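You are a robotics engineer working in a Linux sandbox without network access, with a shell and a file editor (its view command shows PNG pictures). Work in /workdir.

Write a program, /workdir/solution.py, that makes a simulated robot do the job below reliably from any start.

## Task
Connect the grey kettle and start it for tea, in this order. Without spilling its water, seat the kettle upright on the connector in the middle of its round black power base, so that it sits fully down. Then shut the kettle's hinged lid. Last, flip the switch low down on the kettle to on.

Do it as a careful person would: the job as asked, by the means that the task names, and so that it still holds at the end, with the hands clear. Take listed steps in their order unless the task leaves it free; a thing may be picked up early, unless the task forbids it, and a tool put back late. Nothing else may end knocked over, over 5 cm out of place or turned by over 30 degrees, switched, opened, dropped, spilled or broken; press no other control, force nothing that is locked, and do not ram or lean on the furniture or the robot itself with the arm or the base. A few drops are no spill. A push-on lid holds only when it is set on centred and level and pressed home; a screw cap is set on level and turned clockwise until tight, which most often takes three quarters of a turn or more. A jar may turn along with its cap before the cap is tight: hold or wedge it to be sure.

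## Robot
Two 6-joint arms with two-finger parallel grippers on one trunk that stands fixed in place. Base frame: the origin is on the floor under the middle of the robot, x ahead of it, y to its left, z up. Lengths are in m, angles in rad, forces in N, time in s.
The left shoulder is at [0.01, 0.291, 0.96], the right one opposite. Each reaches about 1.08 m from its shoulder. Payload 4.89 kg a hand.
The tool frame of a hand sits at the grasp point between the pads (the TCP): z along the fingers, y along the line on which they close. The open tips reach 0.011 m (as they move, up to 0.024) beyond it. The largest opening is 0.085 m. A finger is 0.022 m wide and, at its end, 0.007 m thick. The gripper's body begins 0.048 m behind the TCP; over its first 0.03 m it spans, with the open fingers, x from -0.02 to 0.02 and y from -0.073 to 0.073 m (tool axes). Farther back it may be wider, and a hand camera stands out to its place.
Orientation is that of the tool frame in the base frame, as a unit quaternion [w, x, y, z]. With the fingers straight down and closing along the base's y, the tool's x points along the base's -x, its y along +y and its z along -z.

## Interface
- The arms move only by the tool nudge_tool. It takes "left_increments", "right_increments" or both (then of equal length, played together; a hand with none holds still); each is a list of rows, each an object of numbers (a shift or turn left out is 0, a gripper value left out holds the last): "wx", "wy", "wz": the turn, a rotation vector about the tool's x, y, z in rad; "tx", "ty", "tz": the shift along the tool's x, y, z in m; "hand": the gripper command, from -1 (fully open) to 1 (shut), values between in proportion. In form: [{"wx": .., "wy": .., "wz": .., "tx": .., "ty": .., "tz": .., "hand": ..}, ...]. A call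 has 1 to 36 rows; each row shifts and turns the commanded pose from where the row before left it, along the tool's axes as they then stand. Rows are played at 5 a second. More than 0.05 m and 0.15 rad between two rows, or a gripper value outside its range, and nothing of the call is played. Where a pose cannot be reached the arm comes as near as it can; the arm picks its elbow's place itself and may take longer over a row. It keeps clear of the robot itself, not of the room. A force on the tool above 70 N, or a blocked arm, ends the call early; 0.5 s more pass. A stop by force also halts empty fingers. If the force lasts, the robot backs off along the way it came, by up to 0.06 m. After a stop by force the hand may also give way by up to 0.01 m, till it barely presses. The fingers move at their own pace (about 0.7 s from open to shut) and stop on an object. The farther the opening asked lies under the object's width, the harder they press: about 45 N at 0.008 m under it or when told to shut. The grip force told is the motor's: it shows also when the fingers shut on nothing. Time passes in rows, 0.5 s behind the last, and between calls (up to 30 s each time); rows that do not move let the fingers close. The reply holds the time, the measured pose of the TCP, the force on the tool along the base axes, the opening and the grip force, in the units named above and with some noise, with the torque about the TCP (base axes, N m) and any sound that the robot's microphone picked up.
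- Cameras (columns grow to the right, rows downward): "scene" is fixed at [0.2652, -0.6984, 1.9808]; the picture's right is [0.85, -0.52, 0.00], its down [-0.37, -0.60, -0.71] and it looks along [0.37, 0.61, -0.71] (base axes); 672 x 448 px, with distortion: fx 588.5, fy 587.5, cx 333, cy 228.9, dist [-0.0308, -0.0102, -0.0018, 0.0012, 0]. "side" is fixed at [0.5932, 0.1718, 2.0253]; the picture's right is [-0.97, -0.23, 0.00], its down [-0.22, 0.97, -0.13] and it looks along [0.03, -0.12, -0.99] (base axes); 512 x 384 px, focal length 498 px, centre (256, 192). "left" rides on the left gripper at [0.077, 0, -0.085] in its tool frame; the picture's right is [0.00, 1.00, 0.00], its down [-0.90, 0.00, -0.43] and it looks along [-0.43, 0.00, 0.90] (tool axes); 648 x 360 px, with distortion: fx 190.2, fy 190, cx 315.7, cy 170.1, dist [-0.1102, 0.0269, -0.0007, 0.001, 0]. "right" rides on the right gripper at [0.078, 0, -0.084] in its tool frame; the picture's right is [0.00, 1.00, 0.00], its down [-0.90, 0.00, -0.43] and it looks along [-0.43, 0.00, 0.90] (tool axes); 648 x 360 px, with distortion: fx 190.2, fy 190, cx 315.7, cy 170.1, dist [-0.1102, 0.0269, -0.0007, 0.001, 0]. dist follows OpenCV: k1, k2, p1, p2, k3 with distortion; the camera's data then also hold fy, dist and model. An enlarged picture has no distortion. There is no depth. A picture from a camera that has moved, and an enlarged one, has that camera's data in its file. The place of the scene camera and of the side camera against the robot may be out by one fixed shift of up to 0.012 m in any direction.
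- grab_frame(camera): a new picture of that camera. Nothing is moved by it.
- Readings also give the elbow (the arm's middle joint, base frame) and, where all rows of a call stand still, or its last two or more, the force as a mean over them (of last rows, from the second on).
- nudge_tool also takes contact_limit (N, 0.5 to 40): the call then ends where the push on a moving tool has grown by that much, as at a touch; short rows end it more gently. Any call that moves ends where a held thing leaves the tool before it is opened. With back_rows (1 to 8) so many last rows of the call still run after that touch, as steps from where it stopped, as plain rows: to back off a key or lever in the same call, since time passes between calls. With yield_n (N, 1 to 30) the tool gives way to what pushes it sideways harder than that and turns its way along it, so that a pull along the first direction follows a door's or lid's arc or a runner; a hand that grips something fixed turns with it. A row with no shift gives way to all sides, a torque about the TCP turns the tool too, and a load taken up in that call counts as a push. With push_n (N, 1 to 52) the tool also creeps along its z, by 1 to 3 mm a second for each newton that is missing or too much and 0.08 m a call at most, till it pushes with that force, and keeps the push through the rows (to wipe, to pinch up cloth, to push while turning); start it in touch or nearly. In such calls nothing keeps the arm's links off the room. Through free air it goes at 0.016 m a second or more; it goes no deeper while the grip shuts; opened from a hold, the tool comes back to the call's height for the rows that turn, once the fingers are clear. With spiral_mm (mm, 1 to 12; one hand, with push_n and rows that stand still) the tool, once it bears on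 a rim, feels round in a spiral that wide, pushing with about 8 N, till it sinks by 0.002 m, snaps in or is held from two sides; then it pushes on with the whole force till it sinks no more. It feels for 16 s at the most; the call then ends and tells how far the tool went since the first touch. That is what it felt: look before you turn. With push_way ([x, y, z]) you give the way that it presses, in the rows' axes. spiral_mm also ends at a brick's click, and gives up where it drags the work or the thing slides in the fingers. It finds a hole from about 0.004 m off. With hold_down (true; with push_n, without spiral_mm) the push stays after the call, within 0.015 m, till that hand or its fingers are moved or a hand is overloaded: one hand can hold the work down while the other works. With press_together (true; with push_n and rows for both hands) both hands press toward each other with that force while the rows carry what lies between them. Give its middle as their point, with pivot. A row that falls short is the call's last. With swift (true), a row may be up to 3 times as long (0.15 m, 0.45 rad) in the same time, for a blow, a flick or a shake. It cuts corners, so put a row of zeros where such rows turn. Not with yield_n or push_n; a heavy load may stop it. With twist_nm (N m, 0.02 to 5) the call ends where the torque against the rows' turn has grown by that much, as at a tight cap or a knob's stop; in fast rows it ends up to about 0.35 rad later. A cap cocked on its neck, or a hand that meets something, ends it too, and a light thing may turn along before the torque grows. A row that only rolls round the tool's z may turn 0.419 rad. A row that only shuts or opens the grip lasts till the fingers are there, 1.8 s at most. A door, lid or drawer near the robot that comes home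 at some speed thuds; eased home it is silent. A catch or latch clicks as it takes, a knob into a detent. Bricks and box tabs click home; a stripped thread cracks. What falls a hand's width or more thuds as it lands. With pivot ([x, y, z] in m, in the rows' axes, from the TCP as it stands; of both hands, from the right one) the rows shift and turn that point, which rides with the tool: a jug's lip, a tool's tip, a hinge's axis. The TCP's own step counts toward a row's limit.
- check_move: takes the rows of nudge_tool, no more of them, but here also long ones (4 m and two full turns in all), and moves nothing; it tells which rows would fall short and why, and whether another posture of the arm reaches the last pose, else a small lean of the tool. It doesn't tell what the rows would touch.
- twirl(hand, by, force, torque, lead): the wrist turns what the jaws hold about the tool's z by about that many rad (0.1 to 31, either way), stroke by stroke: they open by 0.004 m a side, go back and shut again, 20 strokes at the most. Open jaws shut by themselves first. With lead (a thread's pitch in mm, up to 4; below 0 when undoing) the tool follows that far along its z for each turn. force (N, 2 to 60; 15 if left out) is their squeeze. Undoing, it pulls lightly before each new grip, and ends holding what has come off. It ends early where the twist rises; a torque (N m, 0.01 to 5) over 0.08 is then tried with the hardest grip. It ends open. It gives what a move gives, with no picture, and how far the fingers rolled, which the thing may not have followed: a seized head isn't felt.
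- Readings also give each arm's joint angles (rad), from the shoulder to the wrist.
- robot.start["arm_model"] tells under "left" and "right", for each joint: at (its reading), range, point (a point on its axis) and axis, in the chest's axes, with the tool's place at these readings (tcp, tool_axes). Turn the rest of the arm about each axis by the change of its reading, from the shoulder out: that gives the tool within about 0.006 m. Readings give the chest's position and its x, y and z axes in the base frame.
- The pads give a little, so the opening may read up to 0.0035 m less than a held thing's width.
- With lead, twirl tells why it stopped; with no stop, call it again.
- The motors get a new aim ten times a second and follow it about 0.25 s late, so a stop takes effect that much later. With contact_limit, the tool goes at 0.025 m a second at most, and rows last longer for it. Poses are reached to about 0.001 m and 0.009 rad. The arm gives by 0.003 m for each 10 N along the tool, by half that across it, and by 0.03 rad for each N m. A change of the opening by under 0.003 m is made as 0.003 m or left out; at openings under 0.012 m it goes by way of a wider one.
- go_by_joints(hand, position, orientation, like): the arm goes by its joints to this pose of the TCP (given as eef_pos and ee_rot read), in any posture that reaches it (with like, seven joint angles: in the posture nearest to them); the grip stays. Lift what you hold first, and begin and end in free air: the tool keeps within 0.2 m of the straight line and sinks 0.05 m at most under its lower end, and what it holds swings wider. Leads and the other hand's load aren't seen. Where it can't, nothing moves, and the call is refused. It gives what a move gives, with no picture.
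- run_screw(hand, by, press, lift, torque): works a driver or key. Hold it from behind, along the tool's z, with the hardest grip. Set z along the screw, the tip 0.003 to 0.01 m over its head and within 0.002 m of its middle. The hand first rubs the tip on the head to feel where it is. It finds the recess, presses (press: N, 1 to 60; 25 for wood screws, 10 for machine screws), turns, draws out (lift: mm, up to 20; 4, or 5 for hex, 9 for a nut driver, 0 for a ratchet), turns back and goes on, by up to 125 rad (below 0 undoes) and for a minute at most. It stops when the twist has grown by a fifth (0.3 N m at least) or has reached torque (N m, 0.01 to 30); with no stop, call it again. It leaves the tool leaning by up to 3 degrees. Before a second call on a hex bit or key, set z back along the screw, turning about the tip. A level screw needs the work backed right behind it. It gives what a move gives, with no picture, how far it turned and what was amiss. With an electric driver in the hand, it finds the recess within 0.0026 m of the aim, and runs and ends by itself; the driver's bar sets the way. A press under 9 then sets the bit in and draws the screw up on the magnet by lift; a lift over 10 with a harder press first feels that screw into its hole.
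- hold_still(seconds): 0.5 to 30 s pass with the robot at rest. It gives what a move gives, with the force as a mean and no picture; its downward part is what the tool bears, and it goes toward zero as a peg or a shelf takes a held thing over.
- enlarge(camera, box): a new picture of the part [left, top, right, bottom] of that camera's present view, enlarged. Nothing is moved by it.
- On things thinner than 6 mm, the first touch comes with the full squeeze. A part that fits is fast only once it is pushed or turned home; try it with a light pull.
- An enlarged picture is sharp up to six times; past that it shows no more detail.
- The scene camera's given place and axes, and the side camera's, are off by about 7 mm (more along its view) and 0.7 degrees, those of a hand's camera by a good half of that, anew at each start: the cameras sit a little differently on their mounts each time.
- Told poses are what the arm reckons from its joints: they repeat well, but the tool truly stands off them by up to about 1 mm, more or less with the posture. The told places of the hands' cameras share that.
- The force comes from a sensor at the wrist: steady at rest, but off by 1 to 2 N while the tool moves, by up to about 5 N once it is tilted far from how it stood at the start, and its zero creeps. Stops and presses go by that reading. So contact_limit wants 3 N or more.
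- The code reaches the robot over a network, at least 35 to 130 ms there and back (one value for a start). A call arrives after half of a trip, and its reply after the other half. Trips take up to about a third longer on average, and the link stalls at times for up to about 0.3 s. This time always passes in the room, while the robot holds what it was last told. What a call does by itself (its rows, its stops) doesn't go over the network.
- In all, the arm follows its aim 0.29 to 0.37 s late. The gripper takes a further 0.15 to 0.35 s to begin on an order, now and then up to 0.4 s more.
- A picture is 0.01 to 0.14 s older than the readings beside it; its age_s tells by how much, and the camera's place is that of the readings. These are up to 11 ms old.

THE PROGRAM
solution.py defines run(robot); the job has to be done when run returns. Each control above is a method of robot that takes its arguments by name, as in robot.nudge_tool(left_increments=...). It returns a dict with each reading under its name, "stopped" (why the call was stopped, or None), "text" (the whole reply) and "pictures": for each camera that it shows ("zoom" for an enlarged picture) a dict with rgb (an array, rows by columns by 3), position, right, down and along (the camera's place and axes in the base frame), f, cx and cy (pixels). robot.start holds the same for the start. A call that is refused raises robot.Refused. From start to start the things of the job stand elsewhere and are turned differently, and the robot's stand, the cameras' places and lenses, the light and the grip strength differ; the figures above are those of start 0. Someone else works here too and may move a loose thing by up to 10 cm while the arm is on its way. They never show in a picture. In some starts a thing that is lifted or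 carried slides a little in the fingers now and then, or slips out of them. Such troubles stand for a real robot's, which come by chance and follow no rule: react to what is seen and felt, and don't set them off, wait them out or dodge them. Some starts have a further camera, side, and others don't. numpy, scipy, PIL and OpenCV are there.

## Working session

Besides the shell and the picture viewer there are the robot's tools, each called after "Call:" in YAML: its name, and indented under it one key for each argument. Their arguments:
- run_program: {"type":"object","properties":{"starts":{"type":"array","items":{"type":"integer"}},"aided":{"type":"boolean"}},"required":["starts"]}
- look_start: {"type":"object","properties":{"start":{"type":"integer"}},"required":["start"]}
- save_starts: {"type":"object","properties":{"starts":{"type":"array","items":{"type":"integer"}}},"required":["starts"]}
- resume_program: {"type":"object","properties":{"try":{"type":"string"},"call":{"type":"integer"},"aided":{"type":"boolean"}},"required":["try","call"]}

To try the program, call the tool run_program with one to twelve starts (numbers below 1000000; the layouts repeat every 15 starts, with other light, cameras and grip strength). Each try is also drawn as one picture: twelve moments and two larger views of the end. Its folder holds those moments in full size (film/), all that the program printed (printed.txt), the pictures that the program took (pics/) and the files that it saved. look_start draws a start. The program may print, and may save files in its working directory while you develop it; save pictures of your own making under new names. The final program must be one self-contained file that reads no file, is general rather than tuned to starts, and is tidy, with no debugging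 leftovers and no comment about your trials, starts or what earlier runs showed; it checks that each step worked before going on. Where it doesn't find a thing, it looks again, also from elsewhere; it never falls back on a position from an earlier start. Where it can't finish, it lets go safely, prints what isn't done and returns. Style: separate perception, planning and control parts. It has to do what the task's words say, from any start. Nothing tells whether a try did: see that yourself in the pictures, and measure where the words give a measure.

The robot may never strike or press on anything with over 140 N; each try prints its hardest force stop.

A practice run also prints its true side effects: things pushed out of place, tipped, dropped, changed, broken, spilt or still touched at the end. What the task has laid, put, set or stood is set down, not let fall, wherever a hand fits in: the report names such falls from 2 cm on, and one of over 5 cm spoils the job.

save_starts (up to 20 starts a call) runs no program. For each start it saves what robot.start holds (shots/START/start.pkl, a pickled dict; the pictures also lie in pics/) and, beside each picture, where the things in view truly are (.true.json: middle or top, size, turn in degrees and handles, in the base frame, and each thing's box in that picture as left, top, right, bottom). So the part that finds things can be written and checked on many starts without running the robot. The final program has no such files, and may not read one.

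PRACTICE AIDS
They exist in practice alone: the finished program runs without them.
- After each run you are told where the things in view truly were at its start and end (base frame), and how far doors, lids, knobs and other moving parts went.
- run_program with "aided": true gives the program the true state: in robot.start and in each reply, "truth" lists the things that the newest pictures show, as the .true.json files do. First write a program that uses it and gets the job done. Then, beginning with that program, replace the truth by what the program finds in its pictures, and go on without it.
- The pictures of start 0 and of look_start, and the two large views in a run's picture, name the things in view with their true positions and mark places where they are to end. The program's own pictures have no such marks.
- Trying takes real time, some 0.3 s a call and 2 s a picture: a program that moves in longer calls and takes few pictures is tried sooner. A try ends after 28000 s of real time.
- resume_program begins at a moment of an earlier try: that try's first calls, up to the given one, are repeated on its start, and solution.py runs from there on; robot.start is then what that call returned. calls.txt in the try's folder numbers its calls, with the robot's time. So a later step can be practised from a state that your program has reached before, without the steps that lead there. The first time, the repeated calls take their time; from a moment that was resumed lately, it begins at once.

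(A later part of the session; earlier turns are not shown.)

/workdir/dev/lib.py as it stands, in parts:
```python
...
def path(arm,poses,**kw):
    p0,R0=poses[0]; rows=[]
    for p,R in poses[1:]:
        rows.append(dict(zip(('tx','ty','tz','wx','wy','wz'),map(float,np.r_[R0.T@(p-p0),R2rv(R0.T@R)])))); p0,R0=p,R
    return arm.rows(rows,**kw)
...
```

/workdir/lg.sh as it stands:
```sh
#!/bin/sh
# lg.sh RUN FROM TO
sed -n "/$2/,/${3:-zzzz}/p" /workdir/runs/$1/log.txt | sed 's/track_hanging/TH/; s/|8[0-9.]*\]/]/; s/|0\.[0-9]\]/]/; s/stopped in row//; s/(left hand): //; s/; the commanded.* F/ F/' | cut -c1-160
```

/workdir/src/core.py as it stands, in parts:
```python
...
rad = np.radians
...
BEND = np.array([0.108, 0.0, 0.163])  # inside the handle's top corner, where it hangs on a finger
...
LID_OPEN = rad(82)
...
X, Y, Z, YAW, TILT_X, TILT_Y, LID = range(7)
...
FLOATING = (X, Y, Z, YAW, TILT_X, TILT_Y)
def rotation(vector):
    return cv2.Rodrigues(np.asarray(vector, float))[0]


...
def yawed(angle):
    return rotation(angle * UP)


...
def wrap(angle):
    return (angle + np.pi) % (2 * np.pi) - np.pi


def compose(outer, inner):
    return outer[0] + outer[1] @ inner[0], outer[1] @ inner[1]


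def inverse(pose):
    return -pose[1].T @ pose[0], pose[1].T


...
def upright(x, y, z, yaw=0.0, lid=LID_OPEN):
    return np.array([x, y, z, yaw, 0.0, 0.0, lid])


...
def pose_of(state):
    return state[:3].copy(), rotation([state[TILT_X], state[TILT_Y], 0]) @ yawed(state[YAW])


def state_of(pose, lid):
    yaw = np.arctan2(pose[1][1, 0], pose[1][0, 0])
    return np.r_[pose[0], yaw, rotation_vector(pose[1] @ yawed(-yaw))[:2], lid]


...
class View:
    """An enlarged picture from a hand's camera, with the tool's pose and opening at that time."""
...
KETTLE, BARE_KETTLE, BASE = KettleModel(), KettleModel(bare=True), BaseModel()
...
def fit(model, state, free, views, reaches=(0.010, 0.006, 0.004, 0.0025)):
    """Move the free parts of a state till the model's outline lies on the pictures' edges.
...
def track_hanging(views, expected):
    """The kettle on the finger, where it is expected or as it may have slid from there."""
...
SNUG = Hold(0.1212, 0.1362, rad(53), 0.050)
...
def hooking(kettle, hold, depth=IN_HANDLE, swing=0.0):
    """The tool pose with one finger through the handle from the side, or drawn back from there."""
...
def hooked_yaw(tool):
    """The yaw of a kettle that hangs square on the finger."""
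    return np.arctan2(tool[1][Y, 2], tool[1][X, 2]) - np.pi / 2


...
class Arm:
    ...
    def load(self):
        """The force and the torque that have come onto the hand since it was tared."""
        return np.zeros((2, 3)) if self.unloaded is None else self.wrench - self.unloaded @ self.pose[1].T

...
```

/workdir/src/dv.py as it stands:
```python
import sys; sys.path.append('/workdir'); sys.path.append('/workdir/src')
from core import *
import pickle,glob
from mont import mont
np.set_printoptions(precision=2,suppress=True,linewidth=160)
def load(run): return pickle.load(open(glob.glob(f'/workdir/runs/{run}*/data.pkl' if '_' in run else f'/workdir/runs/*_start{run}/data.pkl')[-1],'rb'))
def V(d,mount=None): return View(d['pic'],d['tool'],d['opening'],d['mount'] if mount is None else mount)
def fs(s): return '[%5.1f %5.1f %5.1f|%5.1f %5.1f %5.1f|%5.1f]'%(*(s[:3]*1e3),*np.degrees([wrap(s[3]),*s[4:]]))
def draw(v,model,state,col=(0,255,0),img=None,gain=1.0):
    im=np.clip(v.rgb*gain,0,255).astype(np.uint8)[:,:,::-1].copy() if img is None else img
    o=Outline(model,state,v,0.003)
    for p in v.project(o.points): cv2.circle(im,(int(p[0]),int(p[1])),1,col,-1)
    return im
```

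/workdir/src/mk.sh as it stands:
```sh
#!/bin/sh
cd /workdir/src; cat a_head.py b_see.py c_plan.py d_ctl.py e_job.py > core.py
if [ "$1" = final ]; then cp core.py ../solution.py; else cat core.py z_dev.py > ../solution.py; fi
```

View /workdir/runs/034_start300/film.png

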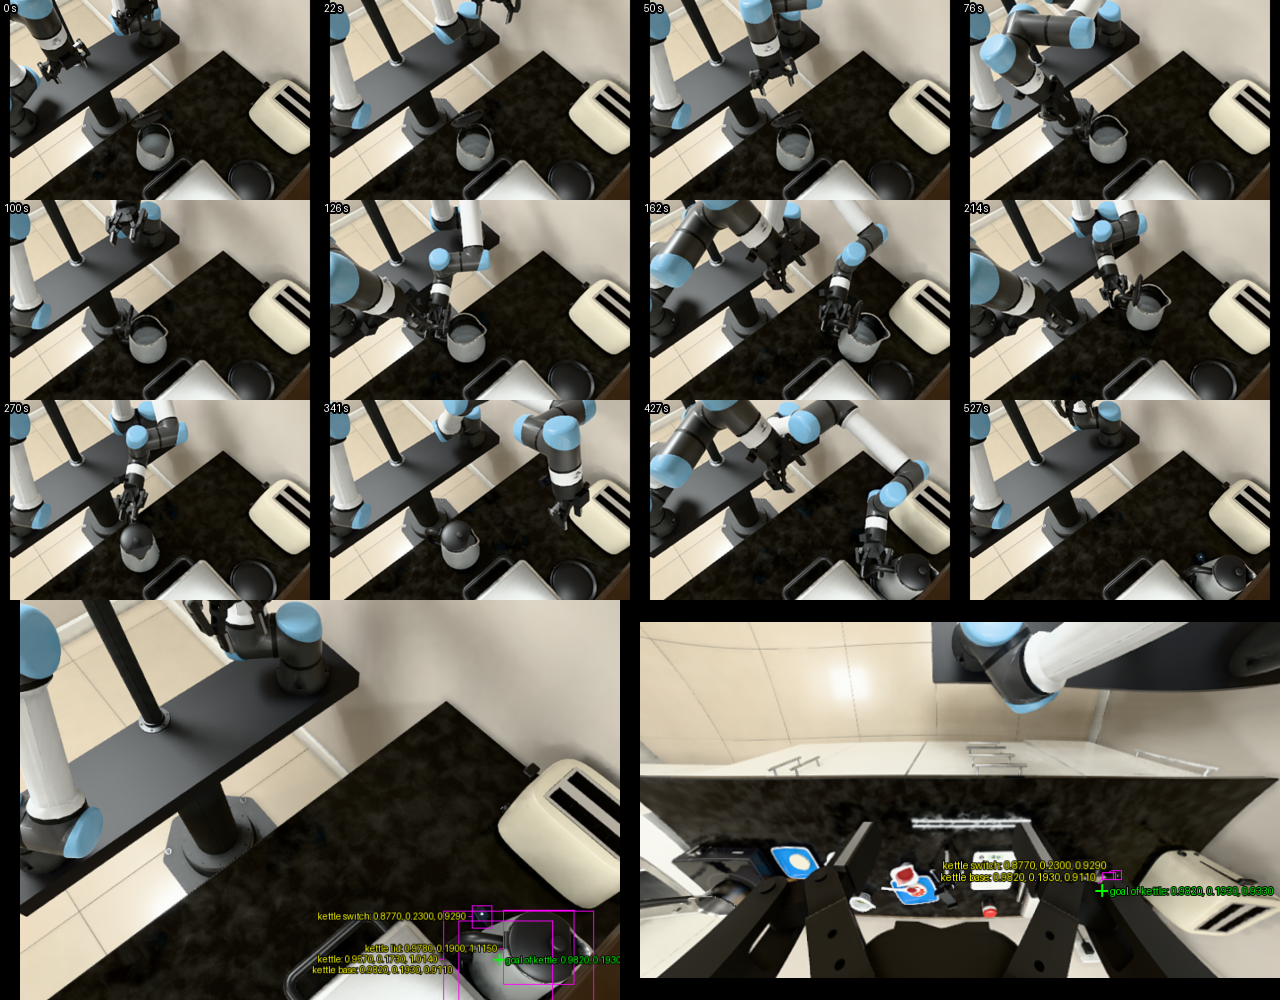

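```bash
cd /workdir/runs/034_start300; ls; ls pics | wc -l; ls pics | grep png | tr '\n' ' ' | cut -c1-1500; echo; sed -n 55,150p calls.txt | cut -c1-110
```

```text
calls.txt
film
film.png
pics
printed.txt
solution.py
208
000_left.png 000_right.png 000_scene.png 000_side.png 005_zoom.png 009_zoom.png 013_zoom.png 017_zoom.png 020_zoom.png 026_zoom.png 029_zoom.png 036_zoom.png 040_zoom.png 051_zoom.png 055_zoom.png 058_zoom.png 062_zoom.png 064_zoom.png 073_zoom.png 083_zoom.png 085_zoom.png 089_zoom.png 091_zoom.png 094_zoom.png 096_zoom.png 100_zoom.png 102_zoom.png 106_zoom.png 108_zoom.png 113_zoom.png 115_zoom.png 117_zoom.png 121_zoom.png 123_zoom.png 126_zoom.png 128_zoom.png 132_zoom.png 134_zoom.png 137_zoom.png 139_zoom.png 143_zoom.png 145_zoom.png 148_zoom.png 150_zoom.png 154_zoom.png 156_zoom.png 160_zoom.png 163_zoom.png 166_zoom.png 168_zoom.png 172_zoom.png 174_zoom.png 177_zoom.png 179_zoom.png 183_zoom.png 185_zoom.png 188_zoom.png 190_zoom.png 194_zoom.png 196_zoom.png 200_zoom.png 202_zoom.png 205_zoom.png 207_zoom.png 210_zoom.png 212_zoom.png 224_zoom.png 227_zoom.png 230_zoom.png 235_zoom.png 238_zoom.png 247_zoom.png 250_zoom.png 253_zoom.png 257_zoom.png 259_zoom.png 265_zoom.png 274_zoom.png 276_zoom.png 279_zoom.png 281_zoom.png 285_zoom.png 287_zoom.png 290_zoom.png 292_zoom.png 295_zoom.png 297_zoom.png 302_zoom.png 304_zoom.png 306_zoom.png 309_zoom.png 311_zoom.png 314_zoom.png 316_zoom.png 320_zoom.png 322_zoom.png 334_zoom.png 336_zoom.png 347_zoom.png 350_zoom.png 357_zoom.png 360_zoom.png 368_zoom.png 371_zoom.png 

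55 105.5 s hold_still
56 105.5 s enlarge
57 109.0 s nudge_tool
58 111.9 s nudge_tool
59 115.4 s nudge_tool
60 117.0 s hold_still
61 119.1 s nudge_tool
62 122.0 s nudge_tool
63 123.0 s hold_still
64 123.1 s enlarge
65 124.2 s hold_still
66 124.2 s enlarge
67 125.8 s nudge_tool
68 126.9 s hold_still
69 126.9 s enlarge
70 128.0 s hold_still
71 128.0 s enlarge
72 129.5 s nudge_tool
73 130.5 s hold_still
74 130.6 s enlarge
75 131.6 s hold_still
76 131.7 s enlarge
77 137.1 s nudge_tool
78 138.2 s hold_still
79 138.2 s enlarge
80 139.3 s hold_still
81 139.3 s enlarge
82 144.4 s nudge_tool
83 145.5 s hold_still
84 145.5 s enlarge
85 146.6 s hold_still
86 146.6 s enlarge
87 150.4 s nudge_tool
88 153.2 s nudge_tool
89 154.3 s hold_still
90 154.3 s enlarge
91 155.4 s hold_still
92 155.4 s enlarge
93 156.6 s hold_still
94 156.6 s enlarge
95 160.9 s nudge_tool
96 162.0 s hold_still
97 162.0 s enlarge
98 163.1 s hold_still
99 163.2 s enlarge
100 168.0 s nudge_tool
101 169.1 s hold_still
102 169.1 s enlarge
103 170.3 s hold_still
104 170.4 s enlarge
105 176.6 s nudge_tool
106 177.6 s hold_still
107 177.7 s enlarge
108 178.7 s hold_still
109 178.8 s enlarge
110 181.2 s nudge_tool
111 182.3 s hold_still
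112 182.3 s enlarge
113 183.4 s hold_still
114 183.4 s enlarge
115 188.2 s nudge_tool
116 189.3 s hold_still
117 189.4 s enlarge
118 190.4 s hold_still
119 190.5 s enlarge
120 195.4 s nudge_tool
121 196.5 s hold_still
122 196.5 s enlarge
123 197.6 s hold_still
124 197.6 s enlarge
125 202.3 s nudge_tool
126 203.4 s hold_still
127 203.4 s enlarge
128 204.5 s hold_still
129 204.7 s enlarge
130 208.8 s nudge_tool
131 211.5 s nudge_tool
132 212.6 s hold_still
133 212.6 s enlarge
134 213.7 s hold_still
135 213.7 s enlarge
136 218.3 s nudge_tool
137 219.4 s hold_still
138 219.6 s enlarge
139 220.6 s hold_still
140 220.7 s enlarge
141 226.4 s nudge_tool
142 227.4 s hold_still
143 227.6 s enlarge
144 228.8 s hold_still
145 228.9 s enlarge
146 232.8 s nudge_tool
147 233.9 s hold_still
148 233.9 s enlarge
149 235.0 s hold_still
150 235.0 s enlarge
```

```bash
cd /workdir/runs/034_start300; sed -n 150,200p calls.txt | awk '{printf "%s:%s:%s ",$1,$2,substr($4,1,3)}'; echo; python3 - <<'EOF'
import cv2,numpy as np
ids=[108,117,123,128,134,139,145,150,156,163,168,174,179,185,190,196,202,207,212,224]
ims=[]
for i in ids:
    im=cv2.imread(f'pics/{i:03d}_zoom.png'); im=cv2.resize(im,(324,180)); im=np.clip(255*(im/255.)**0.6,0,255).astype(np.uint8)
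    cv2.putText(im,str(i),(3,16),0,0.55,(0,255,255),2); ims.append(im)
cv2.imwrite('/workdir/view/m300.png',np.vstack([np.hstack(ims[i:i+4]) for i in range(0,20,4)]))
EOF
cp /workdir/solution.py /workdir/final_v1.py; cd /workdir/src && ./mk.sh
```

```text
150:235.0:enl 151:238.5:nud 152:239.5:hol 153:239.6:enl 154:240.6:hol 155:240.7:enl 156:242.3:nud 157:243.4:hol 158:243.4:enl 159:244.5:hol 160:244.6:enl 161:246.2:nud 162:248.5:nud 163:249.6:hol 164:249.6:enl 165:250.7:hol 166:250.8:enl 167:253.1:nud 168:254.2:hol 169:254.2:enl 170:255.3:hol 171:255.3:enl 172:257.1:nud 173:258.2:hol 174:258.3:enl 175:259.3:hol 176:259.4:enl 177:261.7:nud 178:262.8:hol 179:262.8:enl 180:263.9:hol 181:263.9:enl 182:266.4:nud 183:269.9:nud 184:272.5:nud 185:279.1:nud 186:281.8:nud 187:283.6:nud 188:287.7:go_ 189:289.0:nud 190:290.1:hol 191:290.1:enl 192:292.9:nud 193:293.9:hol 194:294.0:enl 195:298.8:nud 196:299.8:hol 197:299.8:enl 198:304.9:nud 199:305.9:nud 200:306.9:hol 
```

View /workdir/view/m300.png

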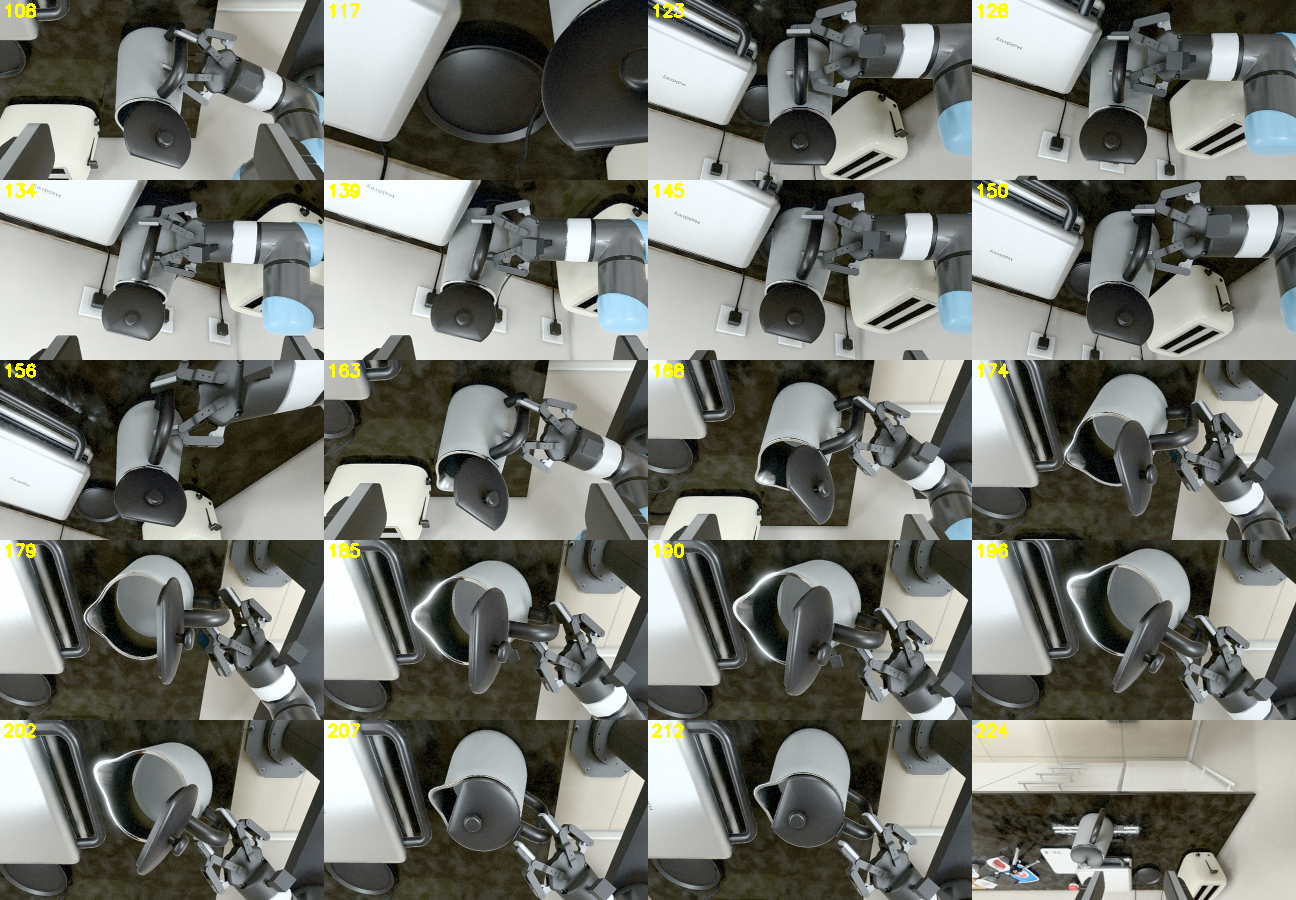

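Call:
run_program:
  starts: [300]
  aided: true

```text
start 300: the program ran to its end; ended at 294 s after 174 calls; force stops 0; side effects: none; picture: runs/035_start300/film.png
truly, at the start (base frame, m): kettle middle [0.604, -0.012, 0.998], turned 163.0 degrees; kettle base middle [0.974, 0.189, 0.911], turned 50.0 degrees; kettle lid middle [0.583, -0.006, 1.156], turned to 82.0 degrees (shut 0.0, open 82.0); kettle switch middle [0.609, 0.087, 0.922], turned to 0.0 degrees (shut 0.0, open 14.0)
truly, at the end (base frame, m): kettle middle [0.949, 0.174, 1.014], turned -147.0 degrees; kettle base middle [0.98, 0.194, 0.911], turned 42.0 degrees; kettle lid middle [0.973, 0.189, 1.115], turned to -0.0 degrees (shut 0.0, open 82.0); kettle switch middle [0.877, 0.241, 0.929], turned to 14.0 degrees (shut 0.0, open 14.0)
truly, parts that move: kettle lid turns from 0 (shut) to 82 (open) degrees: 82 at the start, -0 to 82 on the way, -0 at the end; kettle switch turns from 0 (shut) to 14 (open) degrees: 0 at the start, 0 to 14 on the way, 14 at the end; sandwich press lid turns from 0 (shut) to 100 (open) degrees: -0 at the start, -0 to -0 on the way, -0 at the end; top drawer slides from 0 (shut) to 475 (open) mm: 0 at the start, 0 to 0 on the way, 0 at the end; kitchen scale tare button slides from 0 (shut) to 2 (open) mm: -0 at the start, -0 to -0 on the way, -0 at the end; sandwich press switch turns from -7 (shut) to 7 (open) degrees: -7 at the start, -7 to -7 on the way, -7 at the end; toaster lever slides from 0 (shut) to 76 (open) mm: -0 at the start, -0 to -0 on the way, -0 at the end; toaster browning dial turns from 0 (shut) to 250 (open) degrees: 100 at the start, 100 to 100 on the way, 100 at the end
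The kettle is seated, shut and on.
```

```bash
cd /workdir; cat src/x_head.py; echo ------; cat src/t_w3.py; echo -----; cat runs/034_start300/pics/134_zoom.json | head -c 600; echo; ./lg.sh 035_start300 " hook" shut_lid | sed -E 's/ err\[[^]]*\]//; s/ #[0-9]+//' | cut -c1-125; grep calibrate runs/035_start300/log.txt
```

```text
import pickle
def dev_job(robot, mount):
    S=robot.start
    S['arm_model']={'left':{'point':[[0.06,0.42,0]]},'right':{'point':[[0.06,-0.42,0]]}}
    r=robot.grab_frame(camera='left'); 
    for k in r: S[k]=r[k]
    job=Job(robot); job.eye.mount=np.array(mount)/1e3
    job.room=Room(0.34,0.592); job.reach=Reach(job.left.shoulder,job.room)
    return job
DATA=[]
def snap(job,b,tag,wide=0.05):
    class M:
        def pieces(s,st): return [st[:3]+ring(BASE_RADIUS+wide,BASE_HEIGHT,24)]
    v=job.eye.look(M(),b)
    DATA.append(dict(pic=dict(rgb=v.rgb.astype(np.uint8),position=v.told_origin,right=v.told_axes[0],down=v.told_axes[1],along=v.told_axes[2],f=v.f,cx=v.centre[0],cy=v.centre[1]),tool=v.tool,opening=job.left.opening,mount=job.eye.mount,tag=tag))
    pickle.dump(DATA,open('data.pkl','wb'))
    return v
def truth(robot):
    TT={t['name']:t for t in robot.enlarge(camera='left',box=[100,100,200,200])['truth']}
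    TT.update({t['name']:t for t in robot.enlarge(camera='scene',box=[100,100,200,200])['truth']})
    A=[[0.0315,0,0.098],[0.1248,0,0.113]];B=[TT['kettle']['centre'],TT['kettle']['handles'][0]]
    if 'kettle lid' in TT: A.append([0.0615,0,0.199]);B.append(TT['kettle lid']['pivot'])
    if 'kettle switch' in TT: A.append([0.036,-0.0624,0.022]);B.append(TT['kettle switch']['pivot'])
    A=np.array(A);B=np.array(B)
    R=yawed(rad(TT['kettle']['yaw'])) if len(A)<3 else Rotation.align_vectors(B-B.mean(0),A-A.mean(0))[0].as_matrix()
    b=TT.get('kettle base',{})
    return state_of((B.mean(0)-R@A.mean(0),R),rad(82)),(b.get('centre',[0,0])[:2],b.get('yaw'))
def fs(s): return 'None' if s is None else '[%.1f %.1f %.1f|%.1f %.1f %.1f]'%(*(s[:3]*1e3),*np.degrees([wrap(s[3]),*s[4:6]]))
def report(job,robot,tag):
    job.left.rest(); k,b=truth(robot); h=job.hanging()
    print(tag,fs(h),'true-blind',fs(k-h),'F',job.left.load()[0].round(1),b)
------
from dv import *
import sys,time
from multiprocessing import Pool
def one(a):
    l,d,seed=a; rng=np.random.default_rng(seed); out=[]; vs=[V(d),V(l)]; t=d['truth'].copy(); t[LID]=LID_OPEN
    for yaw,pitch in ((8,3),(-8,5),(-20,6),(-40,4),(18,3)):
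        R=rotation(rad([0.36*yaw*(abs(yaw)<30),-pitch,yaw])); b=BEND+[0,rng.normal(0,0.003),0]
        e0=state_of(compose(pose_of(t),inverse((b-R@BEND,R))),LID_OPEN)
        t0=time.time(); n=fit(KETTLE,e0,FLOATING,vs); k,q=track_hanging(vs,e0)
        out.append([np.linalg.norm((n[0]-t)[:3])*1e3,n[1],np.linalg.norm((k-t)[:3])*1e3,abs(np.degrees(wrap(k[3]-t[3]))),q,time.time()-t0])
    return out
if __name__=='__main__':
  J=[]
  for r in sys.argv[1:]:
    D=load(r); P=[(D[i-1],d) for i,d in enumerate(D) if d['tag']=='watch' and d['side']=='right'][:11:2]
    J+=[(l,d,i) for i,(l,d) in enumerate(P)]
  E=np.array(Pool(2).map(one,J))
  for j in range(E.shape[1]):
    e=E[:,j]; bad=e[:,0]>6; b2=e[:,2]>6
    print(j,'direct bad',bad.sum(),'/',len(e),'their q max',e[bad,1].max() if bad.any() else '-','| final bad',b2.sum(),e[b2][:,2:5].round(2).tolist(),'t',e[:,5].mean().round(1))
-----
{"position": [0.483, -0.0144, 1.4055], "right": [-0.4992, 0.8665, -0.0036], "down": [0.4243, 0.2482, 0.8708], "along": [0.7554, 0.4331, -0.4916], "f": 549.8, "cx": 378.6, "cy": 214.6, "age_s": 0.028}
 88.2 hook
102.6    track_kettle [592.2 -27.0 900.0|-139.0 0.0 0.0] q0.80
121.7    TH [593.0 -29.5 926.9|-137.0 -0.2 0.7] q0.77 w12.7 F[  0.1   0.4 -14.1] tw-0.0 o52.4 b[974 189]
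125.5    TH [591.8 -29.0 921.8|-136.9 0.2 0.3] q0.78 w12.9 F[  0.9   0.3 -13.2] tw1.1 o52.4 b[974 189]
129.4    TH [580.8 -25.6 922.1|-136.9 0.3 0.5] q0.77 w12.8 F[  0.7  -0.1 -13.6] tw1.2 o52.4 b[974 189]
136.3    TH [582.1 81.8 922.5|-125.1 0.9 0.3] q0.83 w12.6 F[ -0.4   0.6 -13.5] tw1.2 o52.4 b[974 189]
144.2    TH [589.6 185.0 922.8|-115.4 -0.0 1.6] q0.89 w12.5 F[ -0.8   0.3 -13.3] tw1.2 o50.8 b[974 189]
152.6    TH [678.6 186.7 922.4|-136.6 0.3 1.6] q0.85 w12.7 F[  0.8   0.7 -13.6] tw-1.5 o50.4 b[974 189]
152.6 check_base
153.8    fit [974.1 186. ] q0.78 err [ 0.1 -3. ]
160.5    TH [777.3 189.5 940.2|-147.3 1.1 0.8] q0.84 w12.9 F[  0.7   0.  -14.2] tw-2.5 o50.4 b[974 189]
167.5    TH [869.8 185.0 936.6|-148.5 -0.0 3.3] q0.82 w12.8 F[  0.9   0.2 -13.3] tw-2.2 o53.7 b[974 189]
171.5    TH [868.5 185.0 938.9|-148.5 1.3 1.7] q0.83 w13.2 F[  1.5   0.8 -13. ] tw-3.4 o53.7 b[974 189]
179.8    TH [975.2 188.6 941.5|-148.8 1.8 0.4] q0.81 w13.1 F[  0.7   0.2 -13.5] tw-3.6 o53.7 b[980 195]
179.8    beside_dish [973.5 185.0 916.0|-146.0 0.0 0.0]
179.8    beside_dish [973.5 185.0 916.0|-146.0 0.0 0.0]
179.8 lower_into_dish
197.0    TH [979.1 188.5 920.0|-149.3 1.9 -1.0] q0.82 w9.2 F[-1.2  0.4 -2. ] tw-3.9 o53.2 b[980 195]
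197.0 let_go
216.5    left at [975.3 191.4 915.9|-146.8 -0.0 0.0]
216.5 inspect
231.3    track_kettle [975.9 191.0 917.8|-147.2 0.1 -0.2] q0.86
231.3 shut_lid
 27.3    calibrate [ 2.8 -1.1  5.9 -0.9  1.3 -1.1] n724
 39.9    calibrate [-4.3  1.8  2.2 -0.1  8.2 -0.8] n568
```

```bash
cd /workdir/src; cat > t_re.py <<'EOF'
from core import *
import json,sys,glob,os
from PIL import Image
run=sys.argv[1]; lo,hi=int(sys.argv[2]),int(sys.argv[3])
ML=np.array(eval(sys.argv[4]))/1e3; MR=np.array(eval(sys.argv[5]))/1e3
P=f'/workdir/runs/{run}/pics/'
def pic(n):
    j=json.load(open(P+n+'.json')); j['rgb']=np.array(Image.open(P+n+'.png').convert('RGB')); return j
def cam(j): return np.array(j['position']),Rotation.from_matrix(np.array([j[k] for k in('right','down','along')]).T).as_matrix()
# camera in the tool's frame, from the start (fingers down)
S={}
for side in('left','right'):
    c=cam(pic('000_'+side)); R=np.diag([-1.,1,-1]); off=np.array([0.077,0,-0.085] if side=='left' else [0.078,0,-0.084])
    S[side]=(off,R.T@c[1])
def fs(s): return '[%.1f %.1f %.1f|%.1f %.1f %.1f]'%(*(s[:3]*1e3),*np.degrees([wrap(s[3]),*s[4:6]]))
names=sorted(os.path.basename(f)[:-4] for f in glob.glob(P+'*_zoom.png')); names=[n for n in names if lo<=int(n[:3])<=hi]
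held=None; i=0
while i+1<len(names):
    a,b=pic(names[i]),pic(names[i+1])
    if a['position'][2]>1.25: i+=1; continue
    i+=2
    tl=compose(cam(a),inverse(S['left'])); tr=compose(cam(b),inverse(S['right']))
    vs=[View(a,tl,0.052,ML),View(b,tr,0.085,MR)]
    if held is None:
        held=inverse(hooking(upright(0,0,0),SNUG))
    e=state_of(compose(tl,held),LID_OPEN)
    k,q=track_hanging(vs,e)
    if q<0.66:
        g=[fit(KETTLE,state_of(compose(pose_of(e),(BEND-R@BEND+[0,dy,0],R)),LID_OPEN),FLOATING,vs,(0.02,0.014,0.01,0.006,0.004,0.0025)) for y in(-30,-15,0) for r in(-8,0,8) for dy in (0,0.012) for R in [rotation(rad([r,0,y]))]]
        k,q=max(g+[(k,q)],key=lambda r:r[1])
    held=compose(inverse(tl),pose_of(k))
    bend=compose(held,(BEND,np.eye(3)))[0]; mid=compose(held,(np.array([0.125,0,0.12]),np.eye(3)))[0]
    hp=np.degrees(np.arcsin(tl[1][2,2])); roll=np.degrees(np.arcsin(tl[1][2,0]))
    print(names[i-2][:3],fs(k),'q%.2f'%q,'tw%.1f'%np.degrees(wrap(k[YAW]-hooked_yaw(tl))),'own tilt',np.degrees(yawed(-k[YAW])@[k[4],k[5],0])[:2].round(1),'bend',(bend*1e3).round(1),'mid',(mid*1e3).round(1),'pitch%.1f roll%.1f'%(hp,roll),flush=True)
EOF
python3 t_re.py 034_start300 83 207 "[2.8,-1.1,5.9,-0.9,1.3,-1.1]" "[-4.3,1.8,2.2,-0.1,8.2,-0.8]"
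```

```text
083 [586.3 -27.1 925.0|-136.2 -1.3 2.2] q0.78 tw1.4 own tilt [-0.6 -2.5] bend [ 14.9 -30.6 -13.3] mid [-7.4  9.7 -8.8] pitch-6.0 roll52.8
089 [586.2 -27.7 922.0|-136.2 0.2 0.3] q0.77 tw1.4 own tilt [-0.3 -0.1] bend [ 14.7 -31.1 -13.1] mid [-7.5  9.3 -8.6] pitch-5.8 roll50.3
094 [580.8 -24.4 921.9|-136.3 0.3 0.5] q0.78 tw1.3 own tilt [-0.5 -0.2] bend [ 15.  -30.9 -13.5] mid [-7.2  9.4 -9.1] pitch-5.9 roll50.2
100 [592.5 73.9 923.6|-130.0 1.5 1.2] q0.80 tw-3.3 own tilt [-1.9  0.3] bend [ 16.4 -31.7  -5.4] mid [-6.3  8.5 -3. ] pitch-6.3 roll50.2
106 [579.3 188.6 923.0|-117.7 0.7 1.7] q0.88 tw-2.6 own tilt [-1.9 -0.1] bend [ 16.6 -32.2  -4.9] mid [-6.   8.1 -2.6] pitch-5.9 roll50.5
113 [679.4 187.1 923.8|-137.5 0.8 1.7] q0.84 tw-3.2 own tilt [-1.7 -0.7] bend [ 16.5 -32.6  -5.1] mid [-5.7  7.9 -2.9] pitch-6.0 roll50.5
121 [778.2 188.4 940.5|-148.2 1.4 0.9] q0.85 tw-3.1 own tilt [-1.7 -0. ] bend [ 16.  -32.9  -5. ] mid [-6.1  7.7 -2.7] pitch-6.0 roll49.7
126 [880.3 178.8 940.5|-153.9 3.0 2.0] q0.80 tw-8.9 own tilt [-3.6 -0.5] bend [ 17.2 -33.6  -0.5] mid [-5.   7.  -1.2] pitch-6.2 roll49.5
132 [964.9 180.5 930.2|-162.7 6.3 8.4] q0.76 tw-17.6 own tilt [-8.6 -6.2] bend [ 16.4 -32.8   4. ] mid [-5.   7.4 -4. ] pitch-6.2 roll51.8
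137 [973.9 168.6 942.6|-167.2 7.0 2.8] q0.79 tw-22.1 own tilt [-7.5 -1.1] bend [ 16.7 -32.4   3.8] mid [-5.2  7.6 -4. ] pitch-5.5 roll46.9
143 [878.9 186.3 940.7|-167.7 6.2 3.9] q0.83 tw-22.7 own tilt [-6.9 -2.5] bend [ 16.7 -32.7   4.1] mid [-5.2  7.3 -3.5] pitch-5.9 roll48.2
148 [778.1 188.3 939.2|-167.8 6.2 4.2] q0.84 tw-22.7 own tilt [-6.9 -2.8] bend [ 16.8 -32.3   3.7] mid [-5.3  7.6 -3.9] pitch-6.0 roll48.7
154 [679.9 188.8 925.5|-157.1 5.3 5.1] q0.83 tw-22.3 own tilt [-6.8 -2.6] bend [ 16.9 -32.4   3.5] mid [-5.2  7.5 -4.2] pitch-5.6 roll48.6
160 [581.9 187.2 921.7|-137.8 3.2 6.9] q0.85 tw-22.4 own tilt [-7.  -2.9] bend [ 16.7 -32.1   3.9] mid [-5.5  7.7 -3.8] pitch-6.0 roll48.9
166 [581.3 81.8 922.0|-148.9 4.6 6.0] q0.83 tw-23.0 own tilt [-7.  -2.8] bend [ 17.  -31.5   3. ] mid [-5.6  8.1 -4.6] pitch-6.3 roll49.1
172 [573.8 -37.8 917.9|-167.4 5.4 8.3] q0.69 tw-29.7 own tilt [-7.1 -7. ] bend [ 19.1 -29.7   5. ] mid [-3.4  9.1 -6.2] pitch-5.9 roll51.5
177 [577.9 -43.8 920.7|-178.7 13.1 5.3] q0.81 tw-41.7 own tilt [-13.2  -5. ] bend [ 16.4 -23.    7.5] mid [-9.5 11.3 -9.4] pitch-5.6 roll48.8
183 [571.9 -46.0 924.5|176.1 13.1 11.1] q0.80 tw-47.0 own tilt [-12.3 -11.9] bend [ 16.6 -21.1   8.9] mid [ -9.3  11.3 -11.4] pitch-6.2 roll53.6
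188 [563.4 -50.5 927.6|170.9 14.4 13.4] q0.75 tw-52.2 own tilt [-12.1 -15.5] bend [ 16.5 -19.5   8.3] mid [ -9.3  11.3 -14.6] pitch-6.6 roll54.5
194 [569.1 -49.8 924.4|155.7 13.4 11.1] q0.77 tw-66.6 own tilt [ -7.7 -15.7] bend [ 19.3 -16.1   1.9] mid [ -8.9  11.3 -22.4] pitch-5.3 roll54.5
200 [571.6 -49.1 926.6|153.4 16.0 10.2] q0.78 tw-69.0 own tilt [ -9.7 -16.3] bend [ 17.4 -11.1   2.7] mid [-12.3  14.1 -22.3] pitch-5.9 roll54.8
205 [592.6 -69.1 911.3|159.2 5.5 8.9] q0.47 tw-63.0 own tilt [ -2.  -10.3] bend [-9.5  3.7 11.6] mid [-39.5  33.8  -6.5] pitch-6.1 roll57.7
```

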